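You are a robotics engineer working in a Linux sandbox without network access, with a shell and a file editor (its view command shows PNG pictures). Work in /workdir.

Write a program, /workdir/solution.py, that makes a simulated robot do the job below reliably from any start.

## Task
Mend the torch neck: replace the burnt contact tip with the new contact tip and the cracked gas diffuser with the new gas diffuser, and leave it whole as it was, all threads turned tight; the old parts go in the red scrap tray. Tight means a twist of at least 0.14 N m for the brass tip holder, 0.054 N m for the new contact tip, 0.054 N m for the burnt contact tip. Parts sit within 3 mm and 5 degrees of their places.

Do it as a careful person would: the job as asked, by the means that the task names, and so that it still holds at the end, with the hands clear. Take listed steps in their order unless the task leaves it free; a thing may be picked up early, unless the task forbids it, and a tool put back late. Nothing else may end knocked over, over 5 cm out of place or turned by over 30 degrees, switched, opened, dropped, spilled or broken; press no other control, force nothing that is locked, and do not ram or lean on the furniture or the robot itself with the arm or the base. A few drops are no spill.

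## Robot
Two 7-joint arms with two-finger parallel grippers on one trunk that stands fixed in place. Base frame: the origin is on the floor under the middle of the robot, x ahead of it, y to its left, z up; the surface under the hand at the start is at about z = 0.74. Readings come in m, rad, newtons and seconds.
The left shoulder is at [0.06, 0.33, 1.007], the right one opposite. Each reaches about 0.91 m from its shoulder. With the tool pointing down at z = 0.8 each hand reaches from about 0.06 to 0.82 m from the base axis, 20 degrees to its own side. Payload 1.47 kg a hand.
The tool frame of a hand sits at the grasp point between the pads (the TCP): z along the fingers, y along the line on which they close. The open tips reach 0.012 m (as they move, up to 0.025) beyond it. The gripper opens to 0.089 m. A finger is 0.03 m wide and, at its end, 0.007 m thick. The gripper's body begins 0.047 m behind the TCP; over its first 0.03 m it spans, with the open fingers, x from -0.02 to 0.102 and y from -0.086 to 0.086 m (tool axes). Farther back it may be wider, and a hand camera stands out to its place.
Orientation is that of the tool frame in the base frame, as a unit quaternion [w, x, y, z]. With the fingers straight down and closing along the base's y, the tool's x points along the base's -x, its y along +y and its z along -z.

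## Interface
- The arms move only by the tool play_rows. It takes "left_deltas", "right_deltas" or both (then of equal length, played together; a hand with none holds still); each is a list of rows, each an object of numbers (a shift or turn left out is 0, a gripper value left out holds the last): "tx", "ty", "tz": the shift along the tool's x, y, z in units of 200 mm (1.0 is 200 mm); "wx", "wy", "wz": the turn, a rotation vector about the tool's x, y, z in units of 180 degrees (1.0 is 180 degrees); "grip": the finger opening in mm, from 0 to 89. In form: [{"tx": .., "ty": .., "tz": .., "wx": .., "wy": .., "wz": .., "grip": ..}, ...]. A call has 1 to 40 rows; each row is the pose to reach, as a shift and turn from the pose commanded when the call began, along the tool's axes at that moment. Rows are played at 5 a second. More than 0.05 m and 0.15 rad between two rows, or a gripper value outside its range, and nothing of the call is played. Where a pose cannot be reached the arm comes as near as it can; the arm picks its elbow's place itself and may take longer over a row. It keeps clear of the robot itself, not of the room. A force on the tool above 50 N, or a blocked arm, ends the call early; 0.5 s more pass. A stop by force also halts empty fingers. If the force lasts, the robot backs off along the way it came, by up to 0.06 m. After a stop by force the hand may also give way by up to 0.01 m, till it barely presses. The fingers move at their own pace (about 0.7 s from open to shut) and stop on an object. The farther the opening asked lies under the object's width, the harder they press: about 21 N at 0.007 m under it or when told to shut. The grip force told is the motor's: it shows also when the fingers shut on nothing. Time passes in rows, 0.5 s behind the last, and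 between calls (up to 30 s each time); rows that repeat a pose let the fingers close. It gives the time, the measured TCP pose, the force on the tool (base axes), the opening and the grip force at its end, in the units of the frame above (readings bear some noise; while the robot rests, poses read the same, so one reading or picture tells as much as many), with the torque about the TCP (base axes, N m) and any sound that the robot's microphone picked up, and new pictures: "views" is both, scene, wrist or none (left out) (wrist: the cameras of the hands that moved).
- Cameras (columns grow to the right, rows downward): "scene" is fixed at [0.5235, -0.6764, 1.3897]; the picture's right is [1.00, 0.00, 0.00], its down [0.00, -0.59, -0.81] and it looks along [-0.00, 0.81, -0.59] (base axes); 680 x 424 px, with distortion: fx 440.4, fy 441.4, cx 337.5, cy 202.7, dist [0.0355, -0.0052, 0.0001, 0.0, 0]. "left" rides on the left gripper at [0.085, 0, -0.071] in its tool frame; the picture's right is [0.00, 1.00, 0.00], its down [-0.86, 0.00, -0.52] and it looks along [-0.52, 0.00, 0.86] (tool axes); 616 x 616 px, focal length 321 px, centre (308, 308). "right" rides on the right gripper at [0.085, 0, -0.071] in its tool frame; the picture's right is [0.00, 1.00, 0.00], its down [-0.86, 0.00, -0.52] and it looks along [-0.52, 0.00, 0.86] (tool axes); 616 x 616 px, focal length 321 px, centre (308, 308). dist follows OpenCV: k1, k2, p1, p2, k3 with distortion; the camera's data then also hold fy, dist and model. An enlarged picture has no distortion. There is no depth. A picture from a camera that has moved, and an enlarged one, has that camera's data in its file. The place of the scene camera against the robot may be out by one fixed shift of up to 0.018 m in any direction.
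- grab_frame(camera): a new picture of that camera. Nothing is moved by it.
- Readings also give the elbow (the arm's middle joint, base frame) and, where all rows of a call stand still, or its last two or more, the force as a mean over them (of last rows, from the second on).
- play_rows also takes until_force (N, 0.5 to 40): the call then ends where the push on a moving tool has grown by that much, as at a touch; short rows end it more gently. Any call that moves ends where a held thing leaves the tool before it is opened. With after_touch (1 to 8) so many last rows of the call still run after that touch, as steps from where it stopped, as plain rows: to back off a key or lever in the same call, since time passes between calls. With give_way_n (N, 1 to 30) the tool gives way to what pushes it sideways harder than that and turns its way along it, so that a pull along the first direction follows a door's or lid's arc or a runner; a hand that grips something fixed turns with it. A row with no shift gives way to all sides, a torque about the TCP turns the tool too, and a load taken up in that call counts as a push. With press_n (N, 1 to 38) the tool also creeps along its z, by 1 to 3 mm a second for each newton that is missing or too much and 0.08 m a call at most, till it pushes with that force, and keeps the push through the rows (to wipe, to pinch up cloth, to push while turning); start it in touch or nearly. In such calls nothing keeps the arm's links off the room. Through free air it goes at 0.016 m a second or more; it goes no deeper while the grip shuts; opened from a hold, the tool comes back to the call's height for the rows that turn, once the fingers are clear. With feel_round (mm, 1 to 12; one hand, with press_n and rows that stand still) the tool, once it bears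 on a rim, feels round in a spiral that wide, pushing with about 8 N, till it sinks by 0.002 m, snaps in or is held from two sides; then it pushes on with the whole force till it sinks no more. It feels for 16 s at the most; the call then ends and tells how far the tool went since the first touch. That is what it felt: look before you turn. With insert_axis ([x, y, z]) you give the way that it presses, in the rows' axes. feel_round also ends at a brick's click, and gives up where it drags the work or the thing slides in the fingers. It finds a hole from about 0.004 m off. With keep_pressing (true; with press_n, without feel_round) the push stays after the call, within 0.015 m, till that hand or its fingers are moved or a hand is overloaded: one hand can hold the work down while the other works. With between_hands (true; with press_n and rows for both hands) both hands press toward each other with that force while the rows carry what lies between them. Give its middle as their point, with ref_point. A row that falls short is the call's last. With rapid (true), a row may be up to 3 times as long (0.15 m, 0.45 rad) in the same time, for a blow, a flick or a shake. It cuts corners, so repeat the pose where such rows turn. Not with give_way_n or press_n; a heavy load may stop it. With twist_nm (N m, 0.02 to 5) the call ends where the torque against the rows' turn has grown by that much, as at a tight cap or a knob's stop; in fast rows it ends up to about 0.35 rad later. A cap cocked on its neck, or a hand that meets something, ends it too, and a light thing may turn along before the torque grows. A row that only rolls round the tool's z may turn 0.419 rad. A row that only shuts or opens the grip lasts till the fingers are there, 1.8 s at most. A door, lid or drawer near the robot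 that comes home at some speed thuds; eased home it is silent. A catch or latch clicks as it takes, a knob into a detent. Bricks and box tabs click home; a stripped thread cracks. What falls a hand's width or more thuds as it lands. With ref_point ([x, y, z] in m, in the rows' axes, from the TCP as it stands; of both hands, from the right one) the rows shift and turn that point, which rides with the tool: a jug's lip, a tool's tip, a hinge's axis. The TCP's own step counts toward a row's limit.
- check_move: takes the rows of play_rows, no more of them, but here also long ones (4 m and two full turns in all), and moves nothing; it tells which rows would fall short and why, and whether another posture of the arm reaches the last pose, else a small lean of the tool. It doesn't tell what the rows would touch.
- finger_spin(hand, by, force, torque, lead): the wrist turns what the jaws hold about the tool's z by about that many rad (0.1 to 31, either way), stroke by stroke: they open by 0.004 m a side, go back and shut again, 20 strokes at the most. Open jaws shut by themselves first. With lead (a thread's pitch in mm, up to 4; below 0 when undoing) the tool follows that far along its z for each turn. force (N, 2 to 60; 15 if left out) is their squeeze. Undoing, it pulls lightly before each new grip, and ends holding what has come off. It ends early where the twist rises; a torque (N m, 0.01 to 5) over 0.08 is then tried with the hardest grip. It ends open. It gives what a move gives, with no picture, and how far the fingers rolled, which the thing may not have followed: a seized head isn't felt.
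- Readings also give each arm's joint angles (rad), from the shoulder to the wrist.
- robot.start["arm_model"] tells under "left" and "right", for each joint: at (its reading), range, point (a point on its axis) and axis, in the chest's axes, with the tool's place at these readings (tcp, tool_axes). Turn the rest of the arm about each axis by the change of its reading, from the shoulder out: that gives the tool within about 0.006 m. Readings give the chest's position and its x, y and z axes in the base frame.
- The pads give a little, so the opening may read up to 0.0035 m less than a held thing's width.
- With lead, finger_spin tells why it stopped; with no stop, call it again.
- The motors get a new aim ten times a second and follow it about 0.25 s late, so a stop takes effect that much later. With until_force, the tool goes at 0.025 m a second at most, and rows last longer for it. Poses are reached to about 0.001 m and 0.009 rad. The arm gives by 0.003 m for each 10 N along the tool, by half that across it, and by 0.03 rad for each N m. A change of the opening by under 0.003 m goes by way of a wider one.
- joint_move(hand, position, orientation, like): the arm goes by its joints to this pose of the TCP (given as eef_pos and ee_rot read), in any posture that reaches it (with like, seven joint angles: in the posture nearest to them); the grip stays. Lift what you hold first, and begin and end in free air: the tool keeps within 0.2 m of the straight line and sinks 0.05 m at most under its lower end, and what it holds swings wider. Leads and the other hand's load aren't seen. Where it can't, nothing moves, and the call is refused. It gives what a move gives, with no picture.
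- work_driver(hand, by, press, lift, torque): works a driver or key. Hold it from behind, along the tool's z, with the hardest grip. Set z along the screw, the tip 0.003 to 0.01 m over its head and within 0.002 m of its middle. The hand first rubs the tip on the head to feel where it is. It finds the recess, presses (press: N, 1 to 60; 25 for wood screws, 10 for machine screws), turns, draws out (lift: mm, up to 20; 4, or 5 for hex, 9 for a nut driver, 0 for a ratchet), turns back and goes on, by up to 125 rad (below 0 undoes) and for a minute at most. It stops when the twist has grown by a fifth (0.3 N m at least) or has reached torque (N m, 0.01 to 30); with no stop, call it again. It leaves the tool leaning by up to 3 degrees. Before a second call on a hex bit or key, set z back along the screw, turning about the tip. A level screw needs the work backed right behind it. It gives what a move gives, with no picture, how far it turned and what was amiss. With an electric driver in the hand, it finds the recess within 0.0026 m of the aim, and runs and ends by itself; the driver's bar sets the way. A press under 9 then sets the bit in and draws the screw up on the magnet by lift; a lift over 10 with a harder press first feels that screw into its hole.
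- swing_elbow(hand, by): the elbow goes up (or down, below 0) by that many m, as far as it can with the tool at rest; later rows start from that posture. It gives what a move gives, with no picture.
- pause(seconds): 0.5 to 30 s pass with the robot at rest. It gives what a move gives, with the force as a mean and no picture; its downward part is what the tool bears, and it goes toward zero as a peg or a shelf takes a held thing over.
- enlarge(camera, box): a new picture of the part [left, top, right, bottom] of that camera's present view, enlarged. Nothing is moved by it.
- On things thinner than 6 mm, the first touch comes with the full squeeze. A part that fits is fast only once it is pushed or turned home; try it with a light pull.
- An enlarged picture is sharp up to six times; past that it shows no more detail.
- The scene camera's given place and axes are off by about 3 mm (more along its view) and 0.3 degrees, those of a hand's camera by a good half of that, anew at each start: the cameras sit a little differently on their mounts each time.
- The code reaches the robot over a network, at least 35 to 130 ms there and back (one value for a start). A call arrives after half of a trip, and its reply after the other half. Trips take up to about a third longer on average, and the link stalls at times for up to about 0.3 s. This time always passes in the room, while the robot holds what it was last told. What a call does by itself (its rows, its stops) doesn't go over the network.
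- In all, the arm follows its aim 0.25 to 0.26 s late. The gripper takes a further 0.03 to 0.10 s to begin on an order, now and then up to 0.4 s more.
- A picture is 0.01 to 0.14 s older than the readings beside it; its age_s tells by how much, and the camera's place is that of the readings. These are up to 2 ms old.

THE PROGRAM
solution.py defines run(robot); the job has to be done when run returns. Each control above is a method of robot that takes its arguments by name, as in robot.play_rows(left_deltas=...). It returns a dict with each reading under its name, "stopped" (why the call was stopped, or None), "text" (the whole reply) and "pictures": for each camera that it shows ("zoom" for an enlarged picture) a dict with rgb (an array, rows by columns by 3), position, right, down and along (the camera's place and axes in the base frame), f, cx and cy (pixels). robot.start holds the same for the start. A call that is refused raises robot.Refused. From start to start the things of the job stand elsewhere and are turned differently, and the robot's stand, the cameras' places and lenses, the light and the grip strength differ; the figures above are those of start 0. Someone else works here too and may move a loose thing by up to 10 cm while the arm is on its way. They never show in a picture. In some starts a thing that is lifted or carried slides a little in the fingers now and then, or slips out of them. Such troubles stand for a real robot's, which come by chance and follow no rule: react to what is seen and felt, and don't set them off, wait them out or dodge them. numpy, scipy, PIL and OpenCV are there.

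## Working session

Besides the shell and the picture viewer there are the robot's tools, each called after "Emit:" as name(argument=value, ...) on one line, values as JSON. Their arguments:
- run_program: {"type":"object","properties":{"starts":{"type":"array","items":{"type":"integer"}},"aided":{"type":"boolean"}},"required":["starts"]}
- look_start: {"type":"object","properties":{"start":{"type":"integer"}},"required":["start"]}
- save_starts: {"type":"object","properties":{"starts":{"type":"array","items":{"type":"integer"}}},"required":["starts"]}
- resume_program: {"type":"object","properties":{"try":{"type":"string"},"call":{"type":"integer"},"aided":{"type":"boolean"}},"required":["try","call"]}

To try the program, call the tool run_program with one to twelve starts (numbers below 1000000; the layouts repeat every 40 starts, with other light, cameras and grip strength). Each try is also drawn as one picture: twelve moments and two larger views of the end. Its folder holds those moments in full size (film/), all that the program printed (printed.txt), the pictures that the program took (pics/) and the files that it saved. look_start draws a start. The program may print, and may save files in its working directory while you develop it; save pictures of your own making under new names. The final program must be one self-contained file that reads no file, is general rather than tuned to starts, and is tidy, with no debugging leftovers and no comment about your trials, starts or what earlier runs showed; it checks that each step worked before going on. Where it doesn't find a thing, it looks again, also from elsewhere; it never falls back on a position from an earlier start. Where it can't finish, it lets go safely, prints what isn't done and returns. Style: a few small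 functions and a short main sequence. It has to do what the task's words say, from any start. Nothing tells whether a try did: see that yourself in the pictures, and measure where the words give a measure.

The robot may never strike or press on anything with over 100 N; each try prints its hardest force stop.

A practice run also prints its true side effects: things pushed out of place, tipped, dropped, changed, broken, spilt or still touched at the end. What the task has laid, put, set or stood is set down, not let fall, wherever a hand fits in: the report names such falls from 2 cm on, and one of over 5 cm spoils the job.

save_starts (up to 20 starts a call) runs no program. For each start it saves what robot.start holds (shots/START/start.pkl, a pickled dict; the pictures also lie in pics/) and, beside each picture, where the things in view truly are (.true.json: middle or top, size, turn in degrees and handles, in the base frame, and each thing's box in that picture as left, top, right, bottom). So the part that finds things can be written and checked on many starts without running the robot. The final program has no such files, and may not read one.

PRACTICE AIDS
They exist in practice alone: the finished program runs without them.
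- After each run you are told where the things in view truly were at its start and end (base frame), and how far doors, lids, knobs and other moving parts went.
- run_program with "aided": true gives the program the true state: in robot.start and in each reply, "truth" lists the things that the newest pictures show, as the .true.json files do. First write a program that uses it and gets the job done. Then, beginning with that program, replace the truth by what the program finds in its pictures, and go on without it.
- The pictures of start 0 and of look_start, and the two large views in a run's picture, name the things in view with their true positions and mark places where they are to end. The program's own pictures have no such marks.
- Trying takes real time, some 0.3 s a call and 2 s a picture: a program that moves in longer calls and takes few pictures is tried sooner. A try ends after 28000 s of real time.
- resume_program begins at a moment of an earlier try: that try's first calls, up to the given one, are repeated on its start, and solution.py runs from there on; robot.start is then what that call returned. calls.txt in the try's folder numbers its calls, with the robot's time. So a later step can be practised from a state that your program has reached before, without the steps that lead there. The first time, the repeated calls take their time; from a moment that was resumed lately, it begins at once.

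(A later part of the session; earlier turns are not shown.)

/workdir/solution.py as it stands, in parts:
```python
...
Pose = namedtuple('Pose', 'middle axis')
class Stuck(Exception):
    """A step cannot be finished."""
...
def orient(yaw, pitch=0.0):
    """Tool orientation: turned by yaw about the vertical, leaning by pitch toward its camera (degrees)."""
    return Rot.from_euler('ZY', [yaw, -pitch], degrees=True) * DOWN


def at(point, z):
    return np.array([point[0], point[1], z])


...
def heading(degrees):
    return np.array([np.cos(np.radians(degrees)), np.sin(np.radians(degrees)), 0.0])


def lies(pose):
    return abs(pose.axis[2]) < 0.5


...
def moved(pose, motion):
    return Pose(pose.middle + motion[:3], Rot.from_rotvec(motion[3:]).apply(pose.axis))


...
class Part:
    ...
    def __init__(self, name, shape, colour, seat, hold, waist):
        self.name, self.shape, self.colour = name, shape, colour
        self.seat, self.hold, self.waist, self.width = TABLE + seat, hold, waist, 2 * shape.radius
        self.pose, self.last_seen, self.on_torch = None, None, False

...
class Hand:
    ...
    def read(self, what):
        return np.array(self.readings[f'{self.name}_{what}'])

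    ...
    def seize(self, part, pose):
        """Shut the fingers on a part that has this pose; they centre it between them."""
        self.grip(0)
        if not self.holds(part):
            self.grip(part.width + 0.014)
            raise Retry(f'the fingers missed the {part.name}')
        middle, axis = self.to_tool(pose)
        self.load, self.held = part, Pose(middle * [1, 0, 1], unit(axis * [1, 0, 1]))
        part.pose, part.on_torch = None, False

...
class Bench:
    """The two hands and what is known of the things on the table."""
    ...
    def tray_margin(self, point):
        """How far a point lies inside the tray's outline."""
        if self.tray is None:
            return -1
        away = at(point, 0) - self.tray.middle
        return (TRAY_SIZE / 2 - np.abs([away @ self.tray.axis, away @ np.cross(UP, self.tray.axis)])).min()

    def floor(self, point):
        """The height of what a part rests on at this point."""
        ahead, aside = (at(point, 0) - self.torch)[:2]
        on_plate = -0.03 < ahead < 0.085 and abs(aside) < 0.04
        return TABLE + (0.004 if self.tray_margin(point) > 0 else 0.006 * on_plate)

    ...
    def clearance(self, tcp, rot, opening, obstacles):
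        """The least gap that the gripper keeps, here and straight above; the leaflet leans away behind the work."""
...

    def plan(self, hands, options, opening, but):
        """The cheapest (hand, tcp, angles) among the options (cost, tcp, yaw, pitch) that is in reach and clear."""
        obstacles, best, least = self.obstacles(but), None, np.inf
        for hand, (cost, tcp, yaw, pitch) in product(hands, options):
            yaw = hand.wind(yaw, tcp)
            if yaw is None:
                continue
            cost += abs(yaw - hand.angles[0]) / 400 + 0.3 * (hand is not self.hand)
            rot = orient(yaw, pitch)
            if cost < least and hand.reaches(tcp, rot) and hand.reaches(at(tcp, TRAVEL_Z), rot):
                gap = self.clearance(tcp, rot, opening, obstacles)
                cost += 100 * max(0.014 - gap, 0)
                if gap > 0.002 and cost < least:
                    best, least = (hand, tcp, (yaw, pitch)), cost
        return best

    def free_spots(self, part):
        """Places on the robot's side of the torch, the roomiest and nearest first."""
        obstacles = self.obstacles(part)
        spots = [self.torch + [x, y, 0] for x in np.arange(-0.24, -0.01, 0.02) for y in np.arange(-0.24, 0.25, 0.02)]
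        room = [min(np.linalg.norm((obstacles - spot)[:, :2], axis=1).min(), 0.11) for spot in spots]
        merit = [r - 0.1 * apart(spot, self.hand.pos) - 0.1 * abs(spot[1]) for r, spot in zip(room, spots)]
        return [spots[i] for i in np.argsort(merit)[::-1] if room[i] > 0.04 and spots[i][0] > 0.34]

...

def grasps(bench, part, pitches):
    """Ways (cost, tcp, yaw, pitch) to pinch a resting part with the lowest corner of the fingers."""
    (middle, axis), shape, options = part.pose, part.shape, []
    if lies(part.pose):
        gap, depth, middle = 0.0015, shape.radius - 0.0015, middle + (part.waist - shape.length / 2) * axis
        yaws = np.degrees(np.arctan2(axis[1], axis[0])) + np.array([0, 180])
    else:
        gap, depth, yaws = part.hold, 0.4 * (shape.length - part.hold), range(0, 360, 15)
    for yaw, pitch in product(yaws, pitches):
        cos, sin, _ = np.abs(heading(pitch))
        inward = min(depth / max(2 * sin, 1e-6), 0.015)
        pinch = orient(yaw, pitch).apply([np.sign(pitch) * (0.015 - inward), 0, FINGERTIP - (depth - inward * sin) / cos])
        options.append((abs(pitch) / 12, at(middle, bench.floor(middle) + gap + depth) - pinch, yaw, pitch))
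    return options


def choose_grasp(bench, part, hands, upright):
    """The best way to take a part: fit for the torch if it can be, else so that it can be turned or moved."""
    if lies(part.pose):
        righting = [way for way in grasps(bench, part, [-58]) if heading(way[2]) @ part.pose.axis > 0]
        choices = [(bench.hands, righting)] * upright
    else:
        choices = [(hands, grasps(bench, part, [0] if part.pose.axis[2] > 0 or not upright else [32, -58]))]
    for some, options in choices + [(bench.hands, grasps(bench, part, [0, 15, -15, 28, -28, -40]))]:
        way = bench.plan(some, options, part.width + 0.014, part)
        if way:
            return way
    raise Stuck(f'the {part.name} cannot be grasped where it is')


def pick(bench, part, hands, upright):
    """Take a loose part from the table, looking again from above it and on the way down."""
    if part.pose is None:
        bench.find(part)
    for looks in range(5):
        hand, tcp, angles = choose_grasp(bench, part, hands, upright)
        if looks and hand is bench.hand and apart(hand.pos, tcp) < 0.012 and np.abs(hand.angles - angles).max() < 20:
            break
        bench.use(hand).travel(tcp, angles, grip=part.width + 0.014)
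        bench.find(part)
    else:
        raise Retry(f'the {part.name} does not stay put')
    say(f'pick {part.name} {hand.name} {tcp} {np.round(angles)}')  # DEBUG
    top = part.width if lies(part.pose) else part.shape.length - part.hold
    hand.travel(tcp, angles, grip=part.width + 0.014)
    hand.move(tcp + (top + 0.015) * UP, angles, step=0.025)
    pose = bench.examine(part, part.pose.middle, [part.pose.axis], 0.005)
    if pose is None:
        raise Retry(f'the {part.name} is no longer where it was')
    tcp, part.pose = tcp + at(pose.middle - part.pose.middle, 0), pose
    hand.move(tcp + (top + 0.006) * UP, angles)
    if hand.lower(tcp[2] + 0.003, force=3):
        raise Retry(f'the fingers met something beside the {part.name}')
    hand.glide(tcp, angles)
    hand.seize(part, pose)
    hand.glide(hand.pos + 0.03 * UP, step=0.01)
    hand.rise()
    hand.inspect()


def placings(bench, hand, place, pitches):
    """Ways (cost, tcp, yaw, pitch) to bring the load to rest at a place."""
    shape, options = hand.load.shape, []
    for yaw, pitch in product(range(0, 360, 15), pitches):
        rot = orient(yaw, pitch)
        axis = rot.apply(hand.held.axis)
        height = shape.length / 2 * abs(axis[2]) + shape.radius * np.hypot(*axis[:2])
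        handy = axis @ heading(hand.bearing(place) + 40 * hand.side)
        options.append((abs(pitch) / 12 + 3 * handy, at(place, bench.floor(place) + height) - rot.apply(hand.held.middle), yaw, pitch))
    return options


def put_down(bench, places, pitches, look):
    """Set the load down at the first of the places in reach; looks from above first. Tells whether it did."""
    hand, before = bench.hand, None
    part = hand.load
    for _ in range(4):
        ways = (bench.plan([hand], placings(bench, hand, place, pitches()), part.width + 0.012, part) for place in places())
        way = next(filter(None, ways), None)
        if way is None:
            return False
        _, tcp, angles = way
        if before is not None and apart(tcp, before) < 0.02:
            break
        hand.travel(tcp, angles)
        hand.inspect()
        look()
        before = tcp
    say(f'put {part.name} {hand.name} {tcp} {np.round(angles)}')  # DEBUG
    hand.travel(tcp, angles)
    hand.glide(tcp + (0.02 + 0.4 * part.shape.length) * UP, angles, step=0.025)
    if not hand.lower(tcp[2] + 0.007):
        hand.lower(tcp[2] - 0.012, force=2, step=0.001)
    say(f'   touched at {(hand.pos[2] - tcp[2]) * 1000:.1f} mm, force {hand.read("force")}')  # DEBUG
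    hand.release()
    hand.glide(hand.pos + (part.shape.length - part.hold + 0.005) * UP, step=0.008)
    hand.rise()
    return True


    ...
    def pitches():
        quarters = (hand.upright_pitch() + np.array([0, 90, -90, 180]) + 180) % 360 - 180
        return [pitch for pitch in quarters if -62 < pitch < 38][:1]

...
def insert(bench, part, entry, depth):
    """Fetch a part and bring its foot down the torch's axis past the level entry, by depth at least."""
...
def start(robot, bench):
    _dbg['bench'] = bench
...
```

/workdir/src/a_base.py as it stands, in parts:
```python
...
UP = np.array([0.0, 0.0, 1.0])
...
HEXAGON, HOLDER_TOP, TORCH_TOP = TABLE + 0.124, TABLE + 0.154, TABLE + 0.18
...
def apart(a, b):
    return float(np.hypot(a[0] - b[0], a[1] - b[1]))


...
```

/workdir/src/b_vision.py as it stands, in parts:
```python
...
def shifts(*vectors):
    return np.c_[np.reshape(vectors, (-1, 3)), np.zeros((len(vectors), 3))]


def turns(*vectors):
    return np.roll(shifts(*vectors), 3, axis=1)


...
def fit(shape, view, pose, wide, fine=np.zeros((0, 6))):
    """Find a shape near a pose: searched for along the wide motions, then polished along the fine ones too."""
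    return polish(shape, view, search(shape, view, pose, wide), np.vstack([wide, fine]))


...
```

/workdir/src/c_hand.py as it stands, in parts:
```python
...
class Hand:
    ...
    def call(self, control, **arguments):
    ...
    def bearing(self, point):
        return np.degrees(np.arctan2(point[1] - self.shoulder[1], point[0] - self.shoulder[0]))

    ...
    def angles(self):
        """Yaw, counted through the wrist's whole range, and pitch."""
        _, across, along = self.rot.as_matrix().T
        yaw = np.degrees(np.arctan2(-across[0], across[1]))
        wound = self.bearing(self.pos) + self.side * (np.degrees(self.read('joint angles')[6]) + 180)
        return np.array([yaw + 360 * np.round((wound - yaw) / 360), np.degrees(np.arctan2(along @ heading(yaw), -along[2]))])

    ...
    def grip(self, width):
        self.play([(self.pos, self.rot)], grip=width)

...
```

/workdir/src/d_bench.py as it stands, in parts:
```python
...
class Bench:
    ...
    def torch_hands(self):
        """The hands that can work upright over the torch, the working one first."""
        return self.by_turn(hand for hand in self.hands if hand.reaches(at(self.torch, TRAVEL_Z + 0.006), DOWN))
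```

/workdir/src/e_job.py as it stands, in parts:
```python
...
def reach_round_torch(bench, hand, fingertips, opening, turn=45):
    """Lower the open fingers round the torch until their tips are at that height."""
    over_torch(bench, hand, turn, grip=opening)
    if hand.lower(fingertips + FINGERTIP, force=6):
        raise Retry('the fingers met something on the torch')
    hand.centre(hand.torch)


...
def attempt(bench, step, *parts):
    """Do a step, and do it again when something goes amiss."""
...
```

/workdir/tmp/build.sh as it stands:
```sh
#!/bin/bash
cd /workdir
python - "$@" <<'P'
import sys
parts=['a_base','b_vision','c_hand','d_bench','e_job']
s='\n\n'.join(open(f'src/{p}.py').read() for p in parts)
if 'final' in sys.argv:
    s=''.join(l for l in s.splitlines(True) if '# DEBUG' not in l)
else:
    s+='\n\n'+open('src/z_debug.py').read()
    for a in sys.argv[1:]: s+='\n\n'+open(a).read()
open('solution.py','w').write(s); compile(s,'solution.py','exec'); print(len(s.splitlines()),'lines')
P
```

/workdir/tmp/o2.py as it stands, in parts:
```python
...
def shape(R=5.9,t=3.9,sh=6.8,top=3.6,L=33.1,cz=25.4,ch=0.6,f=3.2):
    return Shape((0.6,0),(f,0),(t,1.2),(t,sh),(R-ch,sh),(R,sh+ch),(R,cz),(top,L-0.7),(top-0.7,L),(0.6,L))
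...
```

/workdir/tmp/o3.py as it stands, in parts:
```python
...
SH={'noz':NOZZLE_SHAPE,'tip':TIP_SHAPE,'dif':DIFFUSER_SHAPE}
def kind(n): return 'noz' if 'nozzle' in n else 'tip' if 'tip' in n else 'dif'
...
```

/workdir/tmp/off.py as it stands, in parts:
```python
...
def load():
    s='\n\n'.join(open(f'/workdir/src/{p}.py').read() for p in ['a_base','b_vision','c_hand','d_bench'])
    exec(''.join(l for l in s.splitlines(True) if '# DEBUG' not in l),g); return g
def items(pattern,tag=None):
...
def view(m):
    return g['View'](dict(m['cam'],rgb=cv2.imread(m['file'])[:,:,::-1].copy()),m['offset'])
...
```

```bash
cd /workdir && python - <<'P'
def sub(path, old, new):
    s=open(path).read(); assert s.count(old)==1,(path,old,s.count(old)); open(path,'w').write(s.replace(old,new))
A,C,D,E,Z=[f'src/{p}.py' for p in('a_base','c_hand','d_bench','e_job','z_debug')]
sub(E,'''def grasps(bench, part, pitches):
    """Ways (cost, tcp, yaw, pitch) to pinch a resting part with the lowest corner of the fingers."""
    (middle, axis), shape, options = part.pose, part.shape, []
    if lies(part.pose):''','''def grasps(bench, part, pose, pitches):
    """Ways (cost, tcp, yaw, pitch) to pinch a resting part with the lowest corner of the fingers."""
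    (middle, axis), shape, options = pose, part.shape, []
    if lies(pose):''')
s=open(E).read()
a=s.index('def choose_grasp'); b=s.index('def pick(')
s=s[:a]+'''def righting_grasp(bench, part, pose):
    """The way, if there is one, to take a lying part so steeply from its top end that the wrist can stand it up."""
    ways = [way for way in grasps(bench, part, pose, [-58]) if heading(way[2]) @ pose.axis > 0]
    return bench.plan(bench.hands, ways, part)


def choose_grasp(bench, part, hands, upright):
    """The best way to take a part: fit for the torch if it can be, else so that it can be turned or moved."""
    if lies(part.pose):
        way = upright and righting_grasp(bench, part, part.pose)
    else:
        way = bench.plan(hands, grasps(bench, part, part.pose, [32, -58] if upright and part.pose.axis[2] < 0 else [0]), part)
    way = way or bench.plan(bench.hands, grasps(bench, part, part.pose, [0, 15, -15, 28, -28, -40]), part)
    if way is None:
        raise Stuck(f'the {part.name} cannot be grasped where it is')
    return way


'''+s[b:]
a=s.index('def placings'); b=s.index('def put_down(')
s=s[:a]+'''def placings(bench, part, place, pitches):
    """Ways (cost, tcp, yaw, pitch) to bring the held part to rest at a place; lying, it must be easy to stand up."""
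    held, options = bench.hand.held, []
    for yaw, pitch in product(range(0, 360, 15), pitches):
        axis = orient(yaw, pitch).apply(held.axis)
        height = part.shape.length / 2 * abs(axis[2]) + part.shape.radius * np.hypot(*axis[:2])
        pose = Pose(at(place, bench.floor(place) + height), axis)
        nearby = (moved(pose, np.array([-0.01, 0, 0, 0, 0, turn])) for turn in (-0.2, 0.2))
        if not lies(pose) or bench.tray_margin(place) > 0 or all(righting_grasp(bench, part, near) for near in nearby):
            options.append((abs(pitch) / 12, pose.middle - orient(yaw, pitch).apply(held.middle), yaw, pitch))
    return options


'''+s[b:]
open(E,'w').write(s)
sub(E,"placings(bench, hand, place, pitches()), part.width + 0.012, part)","placings(bench, part, place, pitches()), part)")
sub(D,'''    def plan(self, hands, options, opening, but):
        """The cheapest (hand, tcp, angles) among the options (cost, tcp, yaw, pitch) that is in reach and clear."""
        obstacles, best, least = self.obstacles(but), None, np.inf''','''    def plan(self, hands, options, part):
        """The cheapest (hand, tcp, angles) among the options (cost, tcp, yaw, pitch) that is in reach and clear."""
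        obstacles, best, least = self.obstacles(part), None, np.inf''')
sub(D,"gap = self.clearance(tcp, rot, opening, obstacles)","gap = self.clearance(tcp, rot, part.opening, obstacles)")
sub(C,"        self.pose, self.last_seen,","        self.opening = self.width + 0.014\n        self.pose, self.last_seen,")
for p in (C,E):
    s=open(p).read().replace('part.width + 0.014','part.opening'); open(p,'w').write(s)
P
tmp/build.sh && python - <<'P'
import sys,time,pickle; sys.path.insert(0,'/workdir/tmp')
import numpy as np
g={}; exec(open('/workdir/solution.py').read(),g); globals().update({k:v for k,v in g.items() if k!='__name__'})
class R: start=pickle.load(open('/workdir/shots/5/start.pkl','rb'))
b=Bench(R); b.torch=np.array([0.595,0,0]); b.tray=Pose(np.array([0.617,-0.186,0]),heading(-95)); h=b.hand=b.hands[1]
for part in (b.nozzle,b.new_tip,b.new_diffuser):
    h.load=part; h.held=Pose(np.array([0,0,0.013]),np.array([1.,0,0]))
    t=time.time()
    for i,place in enumerate(b.free_spots(part)):
        w=b.plan([h],placings(b,part,place,[0]),part)
        if w: break
    print(i,place,w[1:],time.time()-t)
t=time.time(); b.obstacles(); print(time.time()-t)
P
```

```text
1150 lines
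0 [ 0.375 -0.     0.   ] (array([ 0.375 , -0.    ,  0.7664]), (np.float64(45.0), 0)) 0.28734779357910156
0 [ 0.375 -0.     0.   ] (array([ 0.375 , -0.    ,  0.7591]), (np.float64(45.0), 0)) 0.27587199211120605
0 [ 0.375 -0.     0.   ] (array([ 0.375, -0.   ,  0.763]), (np.float64(45.0), 0)) 0.27602505683898926
0.005307197570800781
```

Emit:
run_program(starts=[20,21,23,25,26,27,29,32,33,35,36,37], aided=true)

```text
start 20: the program ran to its end; ended at 566 s after 266 calls; force stops 0; side effects: none; picture: runs/022_start20/film.png
truly, at the start (base frame, m): new gas diffuser middle [0.536, 0.013, 0.749], turned 39.0 degrees; new contact tip middle [0.473, 0.128, 0.756], turned -165.0 degrees; copper nozzle middle [0.595, 0.1, 0.879], turned -90.0 degrees; burnt contact tip middle [0.595, 0.1, 0.904], turned -90.0 degrees; neck scrap tray top [0.518, -0.09, 0.744], turned -111.0 degrees; red scrap tray middle [0.518, -0.09, 0.752], turned -111.0 degrees
truly, at the end (base frame, m): brown insulator middle [0.595, 0.1, 0.86], turned -90.0 degrees; new gas diffuser middle [0.595, 0.1, 0.883], turned 150.0 degrees; brass tip holder middle [0.595, 0.1, 0.879], turned -110.0 degrees; new contact tip middle [0.595, 0.1, 0.904], turned -158.0 degrees; copper nozzle middle [0.595, 0.099, 0.879], turned -94.0 degrees; burnt contact tip middle [0.524, -0.069, 0.76], turned -56.0 degrees; cracked gas diffuser middle [0.51, -0.11, 0.753], turned -37.0 degrees; neck scrap tray top [0.518, -0.09, 0.744], turned -111.0 degrees
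t 566.0 calls 266

start 21: the program ran to its end; ended at 565 s after 257 calls; force stops 0; side effects: none; picture: runs/022_start21/film.png
truly, at the start (base frame, m): new gas diffuser middle [0.606, -0.099, 0.749], turned 1.0 degrees; new contact tip middle [0.574, 0.075, 0.756], turned 165.0 degrees; copper nozzle middle [0.545, 0.0, 0.879], turned -90.0 degrees; burnt contact tip middle [0.545, 0.0, 0.904], turned -90.0 degrees; neck scrap tray top [0.431, -0.096, 0.744], turned -68.0 degrees
truly, at the end (base frame, m): brown insulator middle [0.545, 0.0, 0.86], turned -90.0 degrees; new gas diffuser middle [0.545, 0.0, 0.883], turned 20.0 degrees; brass tip holder middle [0.545, 0.0, 0.879], turned -103.0 degrees; new contact tip middle [0.545, 0.0, 0.904], turned -99.0 degrees; copper nozzle middle [0.545, 0.0, 0.879], turned -81.0 degrees; burnt contact tip middle [0.423, -0.077, 0.76], turned -161.0 degrees; cracked gas diffuser middle [0.442, -0.117, 0.753], turned -140.0 degrees; neck scrap tray top [0.431, -0.096, 0.744], turned -68.0 degrees
t 564.6 calls 257

start 23: the program ran to its end; ended at 569 s after 251 calls; force stops 0; side effects: none; picture: runs/022_start23/film.png
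truly, at the start (base frame, m): new gas diffuser middle [0.477, 0.036, 0.749], turned 45.0 degrees; new contact tip middle [0.605, -0.018, 0.756], turned -100.0 degrees; copper nozzle middle [0.545, 0.05, 0.879], turned -90.0 degrees; burnt contact tip middle [0.545, 0.05, 0.904], turned -90.0 degrees; neck scrap tray top [0.5, -0.164, 0.744], turned -116.0 degrees; red scrap tray middle [0.5, -0.164, 0.752], turned -116.0 degrees
truly, at the end (base frame, m): brown insulator middle [0.545, 0.05, 0.86], turned -90.0 degrees; new gas diffuser middle [0.545, 0.05, 0.883], turned 52.0 degrees; brass tip holder middle [0.545, 0.05, 0.879], turned -104.0 degrees; new contact tip middle [0.545, 0.05, 0.904], turned -12.0 degrees; copper nozzle middle [0.545, 0.05, 0.879], turned -96.0 degrees; burnt contact tip middle [0.509, -0.144, 0.76], turned 153.0 degrees; cracked gas diffuser middle [0.491, -0.182, 0.753], turned 157.0 degrees; neck scrap tray top [0.5, -0.163, 0.744], turned -116.0 degrees
t 569.0 calls 251

start 25: the program ran to its end; ended at 607 s after 287 calls; force stops 0; side effects: none; picture: runs/022_start25/film.png
truly, at the start (base frame, m): new gas diffuser middle [0.489, 0.006, 0.749], turned -101.0 degrees; new contact tip middle [0.624, 0.22, 0.756], turned -153.0 degrees; copper nozzle middle [0.545, 0.0, 0.879], turned -90.0 degrees; burnt contact tip middle [0.545, 0.0, 0.904], turned -90.0 degrees; neck scrap tray top [0.487, -0.17, 0.744], turned -76.0 degrees; red scrap tray middle [0.487, -0.17, 0.752], turned -76.0 degrees
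truly, at the end (base frame, m): brown insulator middle [0.545, 0.0, 0.86], turned -90.0 degrees; new gas diffuser middle [0.545, 0.0, 0.883], turned -101.0 degrees; brass tip holder middle [0.545, 0.0, 0.879], turned -104.0 degrees; new contact tip middle [0.545, 0.0, 0.904], turned 174.0 degrees; copper nozzle middle [0.545, 0.0, 0.879], turned -90.0 degrees; burnt contact tip middle [0.483, -0.149, 0.76], turned -163.0 degrees; cracked gas diffuser middle [0.494, -0.192, 0.753], turned -158.0 degrees; neck scrap tray top [0.488, -0.17, 0.744], turned -76.0 degrees; red scrap tray middle [0.488, -0.17, 0.752], turned -76.0 degrees
t 606.9 calls 287

start 26: the program ran to its end; ended at 594 s after 262 calls; force stops 0; side effects: none; picture: runs/022_start26/film.png
truly, at the start (base frame, m): new gas diffuser middle [0.498, 0.314, 0.749], turned 18.0 degrees; new contact tip middle [0.508, 0.25, 0.756], turned 77.0 degrees; copper nozzle middle [0.645, 0.05, 0.879], turned -90.0 degrees; burnt contact tip middle [0.645, 0.05, 0.904], turned -90.0 degrees; neck scrap tray top [0.546, -0.026, 0.744], turned -83.0 degrees
truly, at the end (base frame, m): new contact tip middle [0.645, 0.05, 0.904], turned 81.0 degrees; copper nozzle middle [0.645, 0.05, 0.879], turned -91.0 degrees; burnt contact tip middle [0.543, -0.002, 0.76], turned -19.0 degrees; cracked gas diffuser middle [0.549, -0.048, 0.753], turned -22.0 degrees; neck scrap tray top [0.546, -0.026, 0.744], turned -83.0 degrees
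t 593.5 calls 262
299 SLID s=0.70 burnt contact tip by [1.1 0.7 4.2] 0.3 deg

start 27: the program ran to its end; ended at 598 s after 267 calls; force stops 0; side effects: none; picture: runs/022_start27/film.png
truly, at the start (base frame, m): new gas diffuser middle [0.559, 0.203, 0.749], turned -129.0 degrees; new contact tip middle [0.5, -0.202, 0.756], turned -114.0 degrees; copper nozzle middle [0.545, -0.1, 0.879], turned -90.0 degrees; burnt contact tip middle [0.545, -0.1, 0.904], turned -90.0 degrees; neck scrap tray top [0.532, -0.314, 0.744], turned -118.0 degrees
truly, at the end (base frame, m): new gas diffuser middle [0.545, -0.1, 0.883], turned 178.0 degrees; new contact tip middle [0.545, -0.1, 0.904], turned -74.0 degrees; copper nozzle middle [0.545, -0.1, 0.879], turned -96.0 degrees; burnt contact tip middle [0.543, -0.294, 0.76], turned 153.0 degrees; cracked gas diffuser middle [0.523, -0.333, 0.753], turned 169.0 degrees; neck scrap tray top [0.532, -0.314, 0.744], turned -118.0 degrees; red scrap tray middle [0.532, -0.314, 0.752], turned -118.0 degrees
t 597.8 calls 267

start 29: the program ran to its end; ended at 574 s after 258 calls; force stops 0; side effects: none; picture: runs/022_start29/film.png
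truly, at the start (base frame, m): new gas diffuser middle [0.521, 0.268, 0.749], turned -26.0 degrees; new contact tip middle [0.477, 0.026, 0.756], turned -28.0 degrees; copper nozzle middle [0.545, 0.05, 0.879], turned -90.0 degrees; burnt contact tip middle [0.545, 0.05, 0.904], turned -90.0 degrees; neck scrap tray top [0.562, -0.155, 0.744], turned -95.0 degrees; red scrap tray middle [0.562, -0.155, 0.752], turned -95.0 degrees
truly, at the end (base frame, m): brown insulator middle [0.545, 0.05, 0.86], turned -90.0 degrees; new gas diffuser middle [0.545, 0.05, 0.883], turned -71.0 degrees; brass tip holder middle [0.545, 0.05, 0.879], turned -105.0 degrees; new contact tip middle [0.545, 0.05, 0.904], turned -28.0 degrees; copper nozzle middle [0.545, 0.05, 0.879], turned -91.0 degrees; burnt contact tip middle [0.564, -0.132, 0.76], turned 167.0 degrees; cracked gas diffuser middle [0.56, -0.178, 0.753], turned -174.0 degrees; neck scrap tray top [0.562, -0.155, 0.744], turned -95.0 degrees
t 574.0 calls 258
342 SLID s=0.59 new gas diffuser by [-0.2  0.2 -0.2] 0.1 deg

start 32: the program ran to its end; ended at 598 s after 282 calls; force stops 0; side effects: none; picture: runs/022_start32/film.png
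truly, at the start (base frame, m): new gas diffuser middle [0.619, 0.081, 0.749], turned -34.0 degrees; new contact tip middle [0.609, -0.152, 0.756], turned -148.0 degrees; copper nozzle middle [0.545, -0.05, 0.879], turned -90.0 degrees; burnt contact tip middle [0.545, -0.05, 0.904], turned -90.0 degrees; neck scrap tray top [0.542, -0.267, 0.744], turned -72.0 degrees
truly, at the end (base frame, m): brown insulator middle [0.545, -0.05, 0.86], turned -90.0 degrees; new gas diffuser middle [0.545, -0.05, 0.883], turned -45.0 degrees; brass tip holder middle [0.545, -0.05, 0.879], turned -105.0 degrees; new contact tip middle [0.545, -0.05, 0.904], turned -134.0 degrees; copper nozzle middle [0.545, -0.05, 0.879], turned -96.0 degrees; burnt contact tip middle [0.536, -0.25, 0.76], turned -163.0 degrees; cracked gas diffuser middle [0.549, -0.288, 0.753], turned -150.0 degrees; neck scrap tray top [0.542, -0.267, 0.744], turned -72.0 degrees; red scrap tray middle [0.542, -0.267, 0.752], turned -72.0 degrees
t 597.8 calls 282

start 33: the program ran to its end; ended at 637 s after 310 calls; force stops 0; side effects: none; picture: runs/022_start33/film.png
truly, at the start (base frame, m): new gas diffuser middle [0.599, -0.113, 0.749], turned -103.0 degrees; new contact tip middle [0.544, 0.234, 0.756], turned 30.0 degrees; copper nozzle middle [0.645, -0.05, 0.879], turned -90.0 degrees; burnt contact tip middle [0.645, -0.05, 0.904], turned -90.0 degrees; neck scrap tray top [0.644, -0.256, 0.744], turned -68.0 degrees
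truly, at the end (base frame, m): new contact tip middle [0.645, -0.05, 0.904], turned 70.0 degrees; copper nozzle middle [0.645, -0.05, 0.879], turned -88.0 degrees; burnt contact tip middle [0.636, -0.235, 0.76], turned 36.0 degrees; cracked gas diffuser middle [0.654, -0.277, 0.753], turned -131.0 degrees; neck scrap tray top [0.644, -0.256, 0.744], turned -68.0 degrees
t 636.6 calls 310

start 35: the program ran to its end; ended at 600 s after 295 calls; force stops 0; side effects: none; picture: runs/022_start35/film.png
truly, at the start (base frame, m): new gas diffuser middle [0.665, 0.118, 0.749], turned -170.0 degrees; new contact tip middle [0.454, -0.011, 0.756], turned -174.0 degrees; copper nozzle middle [0.595, 0.0, 0.879], turned -90.0 degrees; burnt contact tip middle [0.595, 0.0, 0.904], turned -90.0 degrees; neck scrap tray top [0.585, -0.133, 0.744], turned -115.0 degrees
truly, at the end (base frame, m): brown insulator middle [0.595, 0.0, 0.86], turned -90.0 degrees; new gas diffuser middle [0.595, 0.001, 0.883], turned -170.0 degrees; brass tip holder middle [0.595, 0.0, 0.879], turned -105.0 degrees; new contact tip middle [0.595, 0.0, 0.904], turned -175.0 degrees; copper nozzle middle [0.595, 0.0, 0.879], turned -91.0 degrees; burnt contact tip middle [0.595, -0.11, 0.76], turned 137.0 degrees; cracked gas diffuser middle [0.577, -0.152, 0.753], turned 163.0 degrees; neck scrap tray top [0.585, -0.133, 0.744], turned -115.0 degrees
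t 600.2 calls 295

start 36: the program ran to its end; ended at 606 s after 300 calls; force stops 0; side effects: none; picture: runs/022_start36/film.png
truly, at the start (base frame, m): new gas diffuser middle [0.405, 0.063, 0.749], turned 13.0 degrees; new contact tip middle [0.581, 0.085, 0.756], turned 8.0 degrees; copper nozzle middle [0.545, 0.0, 0.879], turned -90.0 degrees; burnt contact tip middle [0.545, 0.0, 0.904], turned -90.0 degrees; neck scrap tray top [0.541, -0.115, 0.744], turned 152.0 degrees; red scrap tray middle [0.541, -0.115, 0.752], turned 152.0 degrees
truly, at the end (base frame, m): brown insulator middle [0.545, 0.0, 0.86], turned -90.0 degrees; new gas diffuser middle [0.545, 0.0, 0.883], turned 20.0 degrees; brass tip holder middle [0.545, 0.0, 0.879], turned -105.0 degrees; new contact tip middle [0.545, 0.0, 0.904], turned 6.0 degrees; copper nozzle middle [0.545, 0.0, 0.879], turned -90.0 degrees; burnt contact tip middle [0.519, -0.104, 0.76], turned -118.0 degrees; cracked gas diffuser middle [0.56, -0.125, 0.753], turned -120.0 degrees; neck scrap tray top [0.541, -0.115, 0.744], turned 152.0 degrees
t 605.6 calls 300
586 RETRY fit_nozzle: the nozzle is not home

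start 37: the program ran to its end; ended at 578 s after 261 calls; force stops 0; side effects: none; picture: runs/022_start37/film.png
truly, at the start (base frame, m): new gas diffuser middle [0.367, 0.187, 0.749], turned 173.0 degrees; new contact tip middle [0.496, 0.336, 0.756], turned 32.0 degrees; copper nozzle middle [0.545, 0.05, 0.879], turned -90.0 degrees; burnt contact tip middle [0.545, 0.05, 0.904], turned -90.0 degrees; neck scrap tray top [0.516, -0.171, 0.744], turned -102.0 degrees; red scrap tray middle [0.516, -0.171, 0.752], turned -102.0 degrees
truly, at the end (base frame, m): brown insulator middle [0.545, 0.05, 0.86], turned -90.0 degrees; new gas diffuser middle [0.545, 0.05, 0.883], turned -102.0 degrees; brass tip holder middle [0.545, 0.05, 0.879], turned -105.0 degrees; new contact tip middle [0.545, 0.05, 0.904], turned -14.0 degrees; copper nozzle middle [0.545, 0.05, 0.879], turned -92.0 degrees; burnt contact tip middle [0.522, -0.149, 0.76], turned 166.0 degrees; cracked gas diffuser middle [0.511, -0.192, 0.753], turned 168.0 degrees; neck scrap tray top [0.516, -0.171, 0.744], turned -102.0 degrees
t 577.6 calls 261
```

```bash
cd /workdir && sed 's/ j\[[^]]*\]//' runs/022_start36/log.txt | grep -v "colour\|   tray" | awk -F']' '{t=substr($1,2)+0; if (t>565) print}' | grep -v "pause" | cut -c1-230 | head -30; echo; for s in 20 21 33; do grep "'torque'" runs/022_start$s/log.txt | sed "s/ j\[[^]]*\]//; s/'lead': np.float64(1.25), //; s/ p\[[^]]*\]//; s/the twist at the wrist//" | cut -c1-230; done; grep -h "on torch nozzle\|pushed to" runs/02[02]*/log.txt | awk '/pushed/{p=$0; getline; print substr(p,10,50), substr($0,20,100)}'
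```

```text
[ 569.4]       .271 l play_r 2 {'press_n': 8, 'feel_round': 3} p[ 0.545  -0.0007  0.8944] a[10.6  0.4] w26.8/27.9 F[ 0.7 -0.6  1.4] Tz0.0 !! ['the left tool went since the first touch: [-0.0003, 0.0009, -0.0299]', 'stopped in row 
[ 570.5]    felt round: in by [ 0.1873 -0.2944 76.2784] force [1.3 0.3 0.2]
[ 571.4]       .273 l play_r 1 {'grip': 38.8} p[ 0.545  -0.0007  0.8944] a[10.6  0.3] w38.4/0.1 F[-0.6  0.4  0.2] Tz-0.01 
[ 573.0]       .274 l play_r 5  p[ 0.5448 -0.002   0.963 ] a[10.6  0.4] w38.4/0.1 F[-0.6  0.2 -0.5] Tz0.01 
[ 574.0]       .275 l play_r 1 {'grip': 12.0} p[ 0.545  -0.0016  0.9633] a[10.6  0.4] w12.7/0.0 F[ 0.5 -0.2  0.6] Tz0.0 
[ 576.0]       .277 l play_r 1  p[ 0.545  -0.0016  0.9632] a[10.6  0.4] w12.7/0.0 F[ 0.3  0.2 -0.7] Tz0.01 
[ 577.9]       .279 l play_r 1  p[ 0.5448 -0.0006  0.9632] a[10.6  0.4] w12.7/0.1 F[-0.1  0.7  0.5] Tz-0.01 
[ 582.8]       .281 l play_r 16 {'until_force': 25} p[ 0.5462 -0.0008  0.9477] a[10.7  1. ] w12.7/0.5 F[-2.8  1.3 16.8] Tz-0.01 
[ 582.8]    pushed to 2.7 force [-2.8  1.3 16.8]
[ 583.8]       .282 l play_r 2  p[ 0.5461 -0.0002  0.9519] a[10.6  0.4] w12.7/0.1 F[-0.1  0.2  0.2] Tz0.01 
[ 585.0]       .283 l play_r 1 {'grip': 50.0} p[ 0.5437 -0.0006  0.9646] a[10.6 -0.2] w50.6/0.0 F[-0.4  0.3 -0.5] Tz-0.04 
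[ 586.1]    see#285 on torch nozzle l s=0.36 [ 0.5448 -0.0012  0.8832] ax [0. 0. 1.] TRUE [0.545, 0.0, 0.882] tilt 1
[ 586.1]    height nozzle 4.1 True
[ 586.1] RETRY fit_nozzle: the nozzle is not home
[ 586.1]    see#286 on torch nozzle l s=0.35 [ 0.5448 -0.0012  0.8766] ax [0. 0. 1.] TRUE [0.545, 0.0, 0.882] tilt 1
[ 586.1]    height nozzle -2.5 True
[ 587.8]       .287 l play_r 1 {'grip': 12.0} p[ 0.5437 -0.0005  0.9644] a[10.6 -0.2] w12.2/0.1 F[0.9 0.  0.2] Tz0.02 
[ 589.6]       .289 l play_r 1  p[ 0.5437 -0.0005  0.9644] a[10.6 -0.2] w12.2/0.1 F[-0.2 -0.5 -1. ] Tz-0.01 
[ 591.5]       .291 l play_r 1  p[ 0.5449 -0.0013  0.9642] a[10.6 -0.2] w12.2/0.0 F[-0.6 -0.8 -0.5] Tz0.03 
[ 596.3]       .293 l play_r 16 {'until_force': 25} p[ 0.547  -0.0026  0.9447] a[10.6  0.2] w13.0/0.8 F[-2.7  3.3 15.4] Tz0.02 !! ['heard: snap']
[ 596.3]    pushed to -0.3 force [-2.7  3.3 15.4]
[ 597.3]       .294 l play_r 2  p[ 0.546  -0.0031  0.9541] a[10.6 -0.1] w12.4/0.0 F[ 0.1  0.3 -0.6] Tz0.0 
[ 598.1]       .295 l play_r 1 {'grip': 50.0} p[ 0.5438 -0.0002  0.9658] a[10.6 -0.1] w50.4/0.0 F[-0.5 -0.3 -0.1] Tz0.01 
[ 599.2]    see#297 on torch nozzle l s=0.46 [ 0.5447 -0.0013  0.8806] ax [0. 0. 1.] TRUE [0.545, 0.0, 0.879] tilt 1
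[ 599.2]    height nozzle 1.5 True
[ 600.4]       .298 l play_r 2  p[ 0.5447 -0.0001  0.9987] a[10.6 -0.2] w50.4/0.1 F[ 0.7  0.1 -0.4] Tz0.02 
[ 604.1]       .299 l play_r 12  p[0.3552 0.4281 1.0789] a[60.2  0.4] w50.4/0.0 F[ 0.1 -0.3 -0.2] Tz0.03 
[ 605.6]       .300 l play_r 1  p[0.3595 0.4313 1.0809] a[60.3 -0.3] w50.4/0.1 F[ 0.2 -0.8 -0.4] Tz-0.01 

[ 147.3]       .104 l finger 0 {'by': 3, 'torque': 0.21, 'force': 30} a[44.3 -0.1] w26.2/0.1 F[ 0.3 -0.6 -0.6] Tz0.01 !! ['fingers rolled: 0.035', 'strokes: 2', 'stopped:  rose to the torque asked for']
[ 158.8]       .105 l finger 0 {'by': 3, 'torque': 0.21, 'force': 30} a[39.6  0. ] w27.6/0.2 F[ 0.6 -0.7 -0.1] Tz0.02 !! ['fingers rolled: 0.035', 'strokes: 2', 'stopped:  rose to the torque asked for']
[ 452.5]       .209 l finger 0 {'by': 31, 'torque': 0.08, 'force': 20} a[-8.1  0.5] w18.9/0.0 F[ 0.4 -0.8  0.1] Tz-0.01 !! ['fingers rolled: 19.373', 'strokes: 7']
[ 485.1]       .210 l finger 0 {'by': 31, 'torque': 0.08, 'force': 20} a[77.2 -0. ] w18.4/0.0 F[-0.6  0.4  0.2] Tz-0.02 !! ['fingers rolled: 5.794', 'strokes: 4', 'stopped:  rose to the torque asked for']
[ 495.6]       .211 l finger 0 {'by': 31, 'torque': 0.08, 'force': 20} a[73.7  0. ] w19.0/0.0 F[ 0.5 -0.6  0.6] Tz0.0 !! ['fingers rolled: 0.035', 'strokes: 2', 'stopped:  rose to the torque asked for']
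[ 142.9]       .98 r finger 0 {'by': 3, 'torque': 0.21, 'force': 30} a[-67.2   0.1] w27.5/0.0 F[-0.1  0.   0. ] Tz0.0 !! ['fingers rolled: 0.035', 'strokes: 2', 'stopped:  rose to the torque asked for']
[ 153.9]       .99 r finger 0 {'by': 3, 'torque': 0.21, 'force': 30} a[-73.2   0.2] w27.5/0.2 F[-0.1  0.5  0.7] Tz0.0 !! ['fingers rolled: 0.035', 'strokes: 2', 'stopped:  rose to the torque asked for']
[ 453.7]       .204 r finger 0 {'by': 31, 'torque': 0.08, 'force': 20} a[-310.6   -0.4] w18.9/0.1 F[-0.1  0.8  0.2] Tz-0.01 !! ['fingers rolled: 20.944', 'strokes: 7']
[ 485.1]       .205 r finger 0 {'by': 31, 'torque': 0.08, 'force': 20} a[-131.4   -0.2] w18.9/0.1 F[ 0.   0.7 -0.2] Tz0.01 !! ['fingers rolled: 4.102', 'strokes: 4', 'stopped:  rose to the torque asked for']
[ 495.6]       .206 r finger 0 {'by': 31, 'torque': 0.08, 'force': 20} a[-135.    -0.1] w18.9/0.1 F[ 0.3  0.1 -0.3] Tz0.0 !! ['fingers rolled: 0.035', 'strokes: 2', 'stopped:  rose to the torque asked for']
[ 151.5]       .107 r finger 0 {'by': 3, 'torque': 0.21, 'force': 30} a[-71.8  -0.3] w27.6/0.0 F[ 0.   0.9 -1.2] Tz0.03 !! ['fingers rolled: 0.035', 'strokes: 2', 'stopped:  rose to the torque asked for']
[ 162.4]       .108 r finger 0 {'by': 3, 'torque': 0.21, 'force': 30} a[-74.6  -0.2] w27.6/0.1 F[ 0.   0.1 -1.2] Tz-0.01 !! ['fingers rolled: 0.035', 'strokes: 2', 'stopped:  rose to the torque asked for']
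[ 523.9]       .256 r finger 0 {'by': 31, 'torque': 0.08, 'force': 20} a[-310.1   -0.3] w18.9/0.0 F[ 0.5  0.9 -0.4] Tz0.01 !! ['fingers rolled: 20.769', 'strokes: 7']
[ 555.4]       .257 r finger 0 {'by': 31, 'torque': 0.08, 'force': 20} a[-144.8    0.5] w18.9/0.0 F[-0.1  0.4  0.4] Tz-0.02 !! ['fingers rolled: 4.276', 'strokes: 4', 'stopped:  rose to the torque asked for']
[ 566.0]       .258 r finger 0 {'by': 31, 'torque': 0.08, 'force': 20} a[-147.3    0.6] w18.9/0.1 F[ 0.  -0.3 -0.8] Tz0.01 !! ['fingers rolled: 0.035', 'strokes: 2', 'stopped:  rose to the torque asked for']
   pushed to -0.5 force [-5.6 -3.3 19.7]  on torch nozzle r s=0.40 [ 0.5452 -0.0999  0.8777] ax [0. 0. 1.] TRUE [0.546, -0.099, 0.879] tilt 1
   pushed to -0.9 force [ 1.2  0.4 13.8]  on torch nozzle r s=0.67 [ 0.5948 -0.1003  0.878 ] ax [0. 0. 1.] TRUE [0.595, -0.1, 0.879] tilt 1
   pushed to -0.7 force [-1.6  0.2 14.1]  on torch nozzle l s=0.47 [0.5956 0.0019 0.8797] ax [0. 0. 1.] TRUE [0.595, 0.001, 0.879] tilt 1
   pushed to -0.7 force [-2.2  2.4 15.6]  on torch nozzle l s=0.73 [0.5939 0.0007 0.8783] ax [0. 0. 1.] TRUE [0.595, 0.0, 0.879] tilt 0
   pushed to -0.4 force [-4.5  4.1 18. ]  on torch nozzle l s=0.40 [ 0.5949 -0.0006  0.8795] ax [0. 0. 1.] TRUE [0.596, 0.0, 0.879] tilt 2
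   pushed to -0.9 force [-1.7  0.1 14.3]  on torch nozzle l s=0.69 [0.5947 0.1021 0.878 ] ax [0. 0. 1.] TRUE [0.595, 0.101, 0.879] tilt 1
   pushed to -0.5 force [-5.   4.4 19.2]  on torch nozzle l s=0.36 [0.5949 0.0993 0.8801] ax [0. 0. 1.] TRUE [0.595, 0.099, 0.879] tilt 2
   pushed to -0.7 force [-2.9 -3.  19.1]  on torch nozzle r s=0.72 [ 0.5449 -0.0003  0.8792] ax [0. 0. 1.] TRUE [0.545, 0.0, 0.879] tilt 0
   pushed to -0.7 force [-1.  -3.8 17.6]  on torch nozzle r s=0.75 [0.5447 0.0503 0.8787] ax [0. 0. 1.] TRUE [0.545, 0.05, 0.879] tilt 0
   pushed to -0.6 force [-4.5  3.2 17. ]  on torch nozzle l s=0.75 [0.5459 0.0002 0.8796] ax [0. 0. 1.] TRUE [0.545, 0.0, 0.879] tilt 1
   pushed to -0.8 force [-1.4  0.  13.4]  on torch nozzle l s=0.45 [0.6449 0.052  0.8801] ax [0. 0. 1.] TRUE [0.645, 0.05, 0.879] tilt 1
   pushed to -0.9 force [-4.6 -2.6 17.2]  on torch nozzle r s=0.73 [ 0.5448 -0.0997  0.8787] ax [0. 0. 1.] TRUE [0.545, -0.1, 0.879] tilt 0
   pushed to -0.7 force [-3.   1.8 16.7]  on torch nozzle l s=0.74 [0.546  0.0508 0.8791] ax [0. 0. 1.] TRUE [0.545, 0.05, 0.879] tilt 0
   pushed to -0.9 force [-4.6 -3.5 18.1]  on torch nozzle r s=0.71 [ 0.5449 -0.0495  0.8792] ax [0. 0. 1.] TRUE [0.545, -0.05, 0.879] tilt 0
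   pushed to -0.7 force [-0.1 -1.7 13.3]  on torch nozzle r s=0.72 [ 0.6446 -0.0501  0.8785] ax [0. 0. 1.] TRUE [0.645, -0.05, 0.879] tilt 1
   pushed to -1.1 force [-0.9 -1.  13.8]  on torch nozzle l s=0.69 [0.5939 0.0014 0.8784] ax [0. 0. 1.] TRUE [0.595, 0.0, 0.879] tilt 1
   pushed to 2.7 force [-2.8  1.3 16.8]  on torch nozzle l s=0.36 [ 0.5448 -0.0012  0.8832] ax [0. 0. 1.] TRUE [0.545, 0.0, 0.882] tilt 1
   pushed to -0.3 force [-2.7  3.3 15.4]  on torch nozzle l s=0.46 [ 0.5447 -0.0013  0.8806] ax [0. 0. 1.] TRUE [0.545, 0.0, 0.879] tilt 1
   pushed to -1.0 force [-1.6  1.5 16.3]  on torch nozzle l s=0.75 [0.5457 0.0511 0.8788] ax [0. 0. 1.] TRUE [0.545, 0.05, 0.879] tilt 0
```

```bash
cd /workdir && python - <<'P'
def sub(path, old, new):
    s=open(path).read(); assert s.count(old)==1,(path,old,s.count(old)); open(path,'w').write(s.replace(old,new))
A,C,D,E,Z=[f'src/{p}.py' for p in('a_base','c_hand','d_bench','e_job','z_debug')]
P
cat > tmp/o6.py <<'P'
exec(open('/workdir/tmp/o3.py').read().split('def job')[0])
SEAT={'noz':0.8387,'tip':0.8875,'dif':0.874}
def job(m):
    v=view(m); k=kind(m['part']); sh=SH[k]; T=np.array(m['true']['centre']); span=0.12*sh.length+0.006
    p0=Pose(at(m['pose'][0],SEAT[k]+sh.length/2+0.8*span),UP); out=[]
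    for wide,fine in ((shifts(*np.diag([0.0003,0.0003,span])),np.zeros((0,6))),
                      (shifts(*np.diag([0.0003,0.0003,span])),turns(*np.eye(3)[:2]*0.02)),
                      (shifts(*np.diag([0.001,0.001,span])),turns(*np.eye(3)[:2]*0.02)),
                      (np.vstack([shifts(*np.diag([0.001,0.001,span])),turns(*np.eye(3)[:2]*0.025)]),np.zeros((0,6)))):
        p,s=fit(sh,v,p0,wide,fine); out.append([s,(p.middle-T)[2]*1000,np.degrees(np.arccos(p.axis[2]))])
    return m['part']+(' on' if apart(T,m['pose'][0])<0.005 else ' OFF'),out
ms=[m for m in items('02[02]_start*',('on torch',)) if m['true']]
with Pool(2) as p: res=p.map(job,ms)
for n in sorted({r[0] for r in res}):
    a=np.array([r[1] for r in res if r[0]==n]); print(n,len(a))
    for i in range(4): print('  ',i,*[f'{k} {np.percentile(a[:,i,j],[0,10,50,90,100]).round(2 if j==0 else 1)}' for j,k in enumerate(['s','dz','tilt'])])
P
python tmp/o6.py
cat > tmp/x4.py <<'P'
def ramp(hand, label, degs):
    out, y0 = [], hand.angles[0]
    for d in degs:
        hand.call('play_rows', **{hand.name + '_deltas': [dict(wz=d / 180)]})
        tz = np.mean([hand.call('pause', seconds=0.5)[hand.name + '_torque'][2] for _ in range(8)])
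        out.append(f'{hand.angles[0] - y0:.0f}:{tz:.2f}')
    print(label, ' '.join(out))

def run(robot):
    bench = Bench(robot)
    attempt(bench, survey); attempt(bench, remove_nozzle); attempt(bench, scrap, bench.old_diffuser)
    attempt(bench, tighten_holder)
    yaw = bench.hand.angles[0]
    attempt(bench, scrap, bench.old_tip)
    hand = bench.torch_hands()[0]
    turn = 90 + (hand.side * (yaw - hand.bearing(bench.torch)) - 90) % 60
    reach_round_torch(bench, hand, HEXAGON + 0.0015, 0.032, turn=turn)
    hand.grip(0)
    ramp(hand, 'holder', [0] + [-1] * 8 + [-2] * 4)
    hand.grip(0.032)
    attempt(bench, tighten_holder); attempt(bench, fit_diffuser); attempt(bench, fit_tip)
    part, hand = bench.new_tip, bench.hand
    reach_round_torch(bench, hand, part.seat + part.hold, part.opening, turn=150)
    hand.grip(0)
    ramp(hand, 'tip', [0] + [-1] * 6 + [-2] * 6)
    hand.grip(0.03)
P
tmp/build.sh tmp/x4.py
```

```text
burnt contact tip on 18
   0 s [0.66 0.71 0.73 0.74 0.75] dz [-0.9 -0.8 -0.5 -0.3 -0.1] tilt [0. 0. 0. 0. 0.]
   1 s [0.65 0.69 0.73 0.75 0.75] dz [-0.9 -0.9 -0.5 -0.2  0. ] tilt [0.  0.1 0.3 0.5 1.3]
   2 s [0.66 0.7  0.73 0.75 0.75] dz [-2.1 -2.  -1.6 -1.1  0.5] tilt [0.  0.1 0.6 0.9 1.3]
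   3 s [0.66 0.68 0.72 0.74 0.75] dz [-1.9 -1.7 -1.2 -0.4  0.1] tilt [0.1 0.1 0.5 1.6 1.9]
cracked gas diffuser on 18
   0 s [0.47 0.49 0.51 0.54 0.54] dz [-0.8 -0.6 -0.2 -0.   0.2] tilt [0. 0. 0. 0. 0.]
   1 s [0.52 0.52 0.54 0.56 0.57] dz [-0.5 -0.4 -0.   0.2  0.3] tilt [0.3 0.4 0.9 1.2 1.2]
   2 s [0.49 0.51 0.54 0.56 0.57] dz [-0.8 -0.5 -0.1  0.3  0.5] tilt [0.1 0.3 0.8 1.2 1.2]
   3 s [0.52 0.53 0.54 0.56 0.57] dz [-0.3 -0.3  0.1  0.4  0.6] tilt [1.1 1.2 1.3 1.6 1.7]
new contact tip OFF 1
   0 s [0.22 0.22 0.22 0.22 0.22] dz [152.4 152.4 152.4 152.4 152.4] tilt [0. 0. 0. 0. 0.]
   1 s [0.22 0.22 0.22 0.22 0.22] dz [152.4 152.4 152.4 152.4 152.4] tilt [0.4 0.4 0.4 0.4 0.4]
   2 s [0.23 0.23 0.23 0.23 0.23] dz [153.2 153.2 153.2 153.2 153.2] tilt [0.3 0.3 0.3 0.3 0.3]
   3 s [0.23 0.23 0.23 0.23 0.23] dz [153.8 153.8 153.8 153.8 153.8] tilt [1.2 1.2 1.2 1.2 1.2]
new contact tip on 18
   0 s [0.72 0.75 0.77 0.77 0.78] dz [-1.2 -1.2 -0.7 -0.3 -0.1] tilt [0. 0. 0. 0. 0.]
   1 s [0.71 0.75 0.77 0.77 0.78] dz [-1.1 -1.  -0.6 -0.2  0.2] tilt [0.  0.1 0.2 0.4 0.6]
   2 s [0.72 0.76 0.77 0.78 0.79] dz [-2.4 -2.2 -1.4 -1.2 -1.1] tilt [0.1 0.1 0.4 0.5 0.5]
   3 s [0.7  0.74 0.77 0.78 0.78] dz [-2.  -1.8 -1.4 -1.1 -0.1] tilt [0.  0.1 0.4 0.9 1.8]
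new gas diffuser on 18
   0 s [0.66 0.66 0.68 0.7  0.71] dz [-0.3 -0.2  0.1  0.5  0.5] tilt [0. 0. 0. 0. 0.]
   1 s [0.66 0.68 0.69 0.71 0.72] dz [-0.2 -0.1  0.2  0.6  0.8] tilt [0.  0.2 0.3 0.7 0.8]
   2 s [0.68 0.69 0.72 0.73 0.74] dz [-0.2  0.   0.5  0.9  1. ] tilt [0.2 0.3 1.  1.1 1.3]
   3 s [0.7  0.71 0.72 0.73 0.73] dz [0.1 0.4 0.8 1.1 1.1] tilt [0.9 1.2 1.3 1.5 1.6]
nozzle on 38
   0 s [0.34 0.4  0.73 0.75 0.76] dz [-5.4 -0.6 -0.   0.6  1.5] tilt [0. 0. 0. 0. 0.]
   1 s [0.35 0.72 0.74 0.75 0.76] dz [-4.8 -0.3  0.1  0.5  1.2] tilt [0.1 0.1 0.3 0.7 1.4]
   2 s [0.4  0.72 0.74 0.75 0.76] dz [-0.2 -0.1  0.2  0.6  3.6] tilt [0.1 0.1 0.3 0.9 1.4]
   3 s [0.72 0.72 0.74 0.75 0.76] dz [-0.3 -0.1  0.1  0.5  0.9] tilt [0.1 0.1 0.3 1.1 1.7]
1178 lines
```

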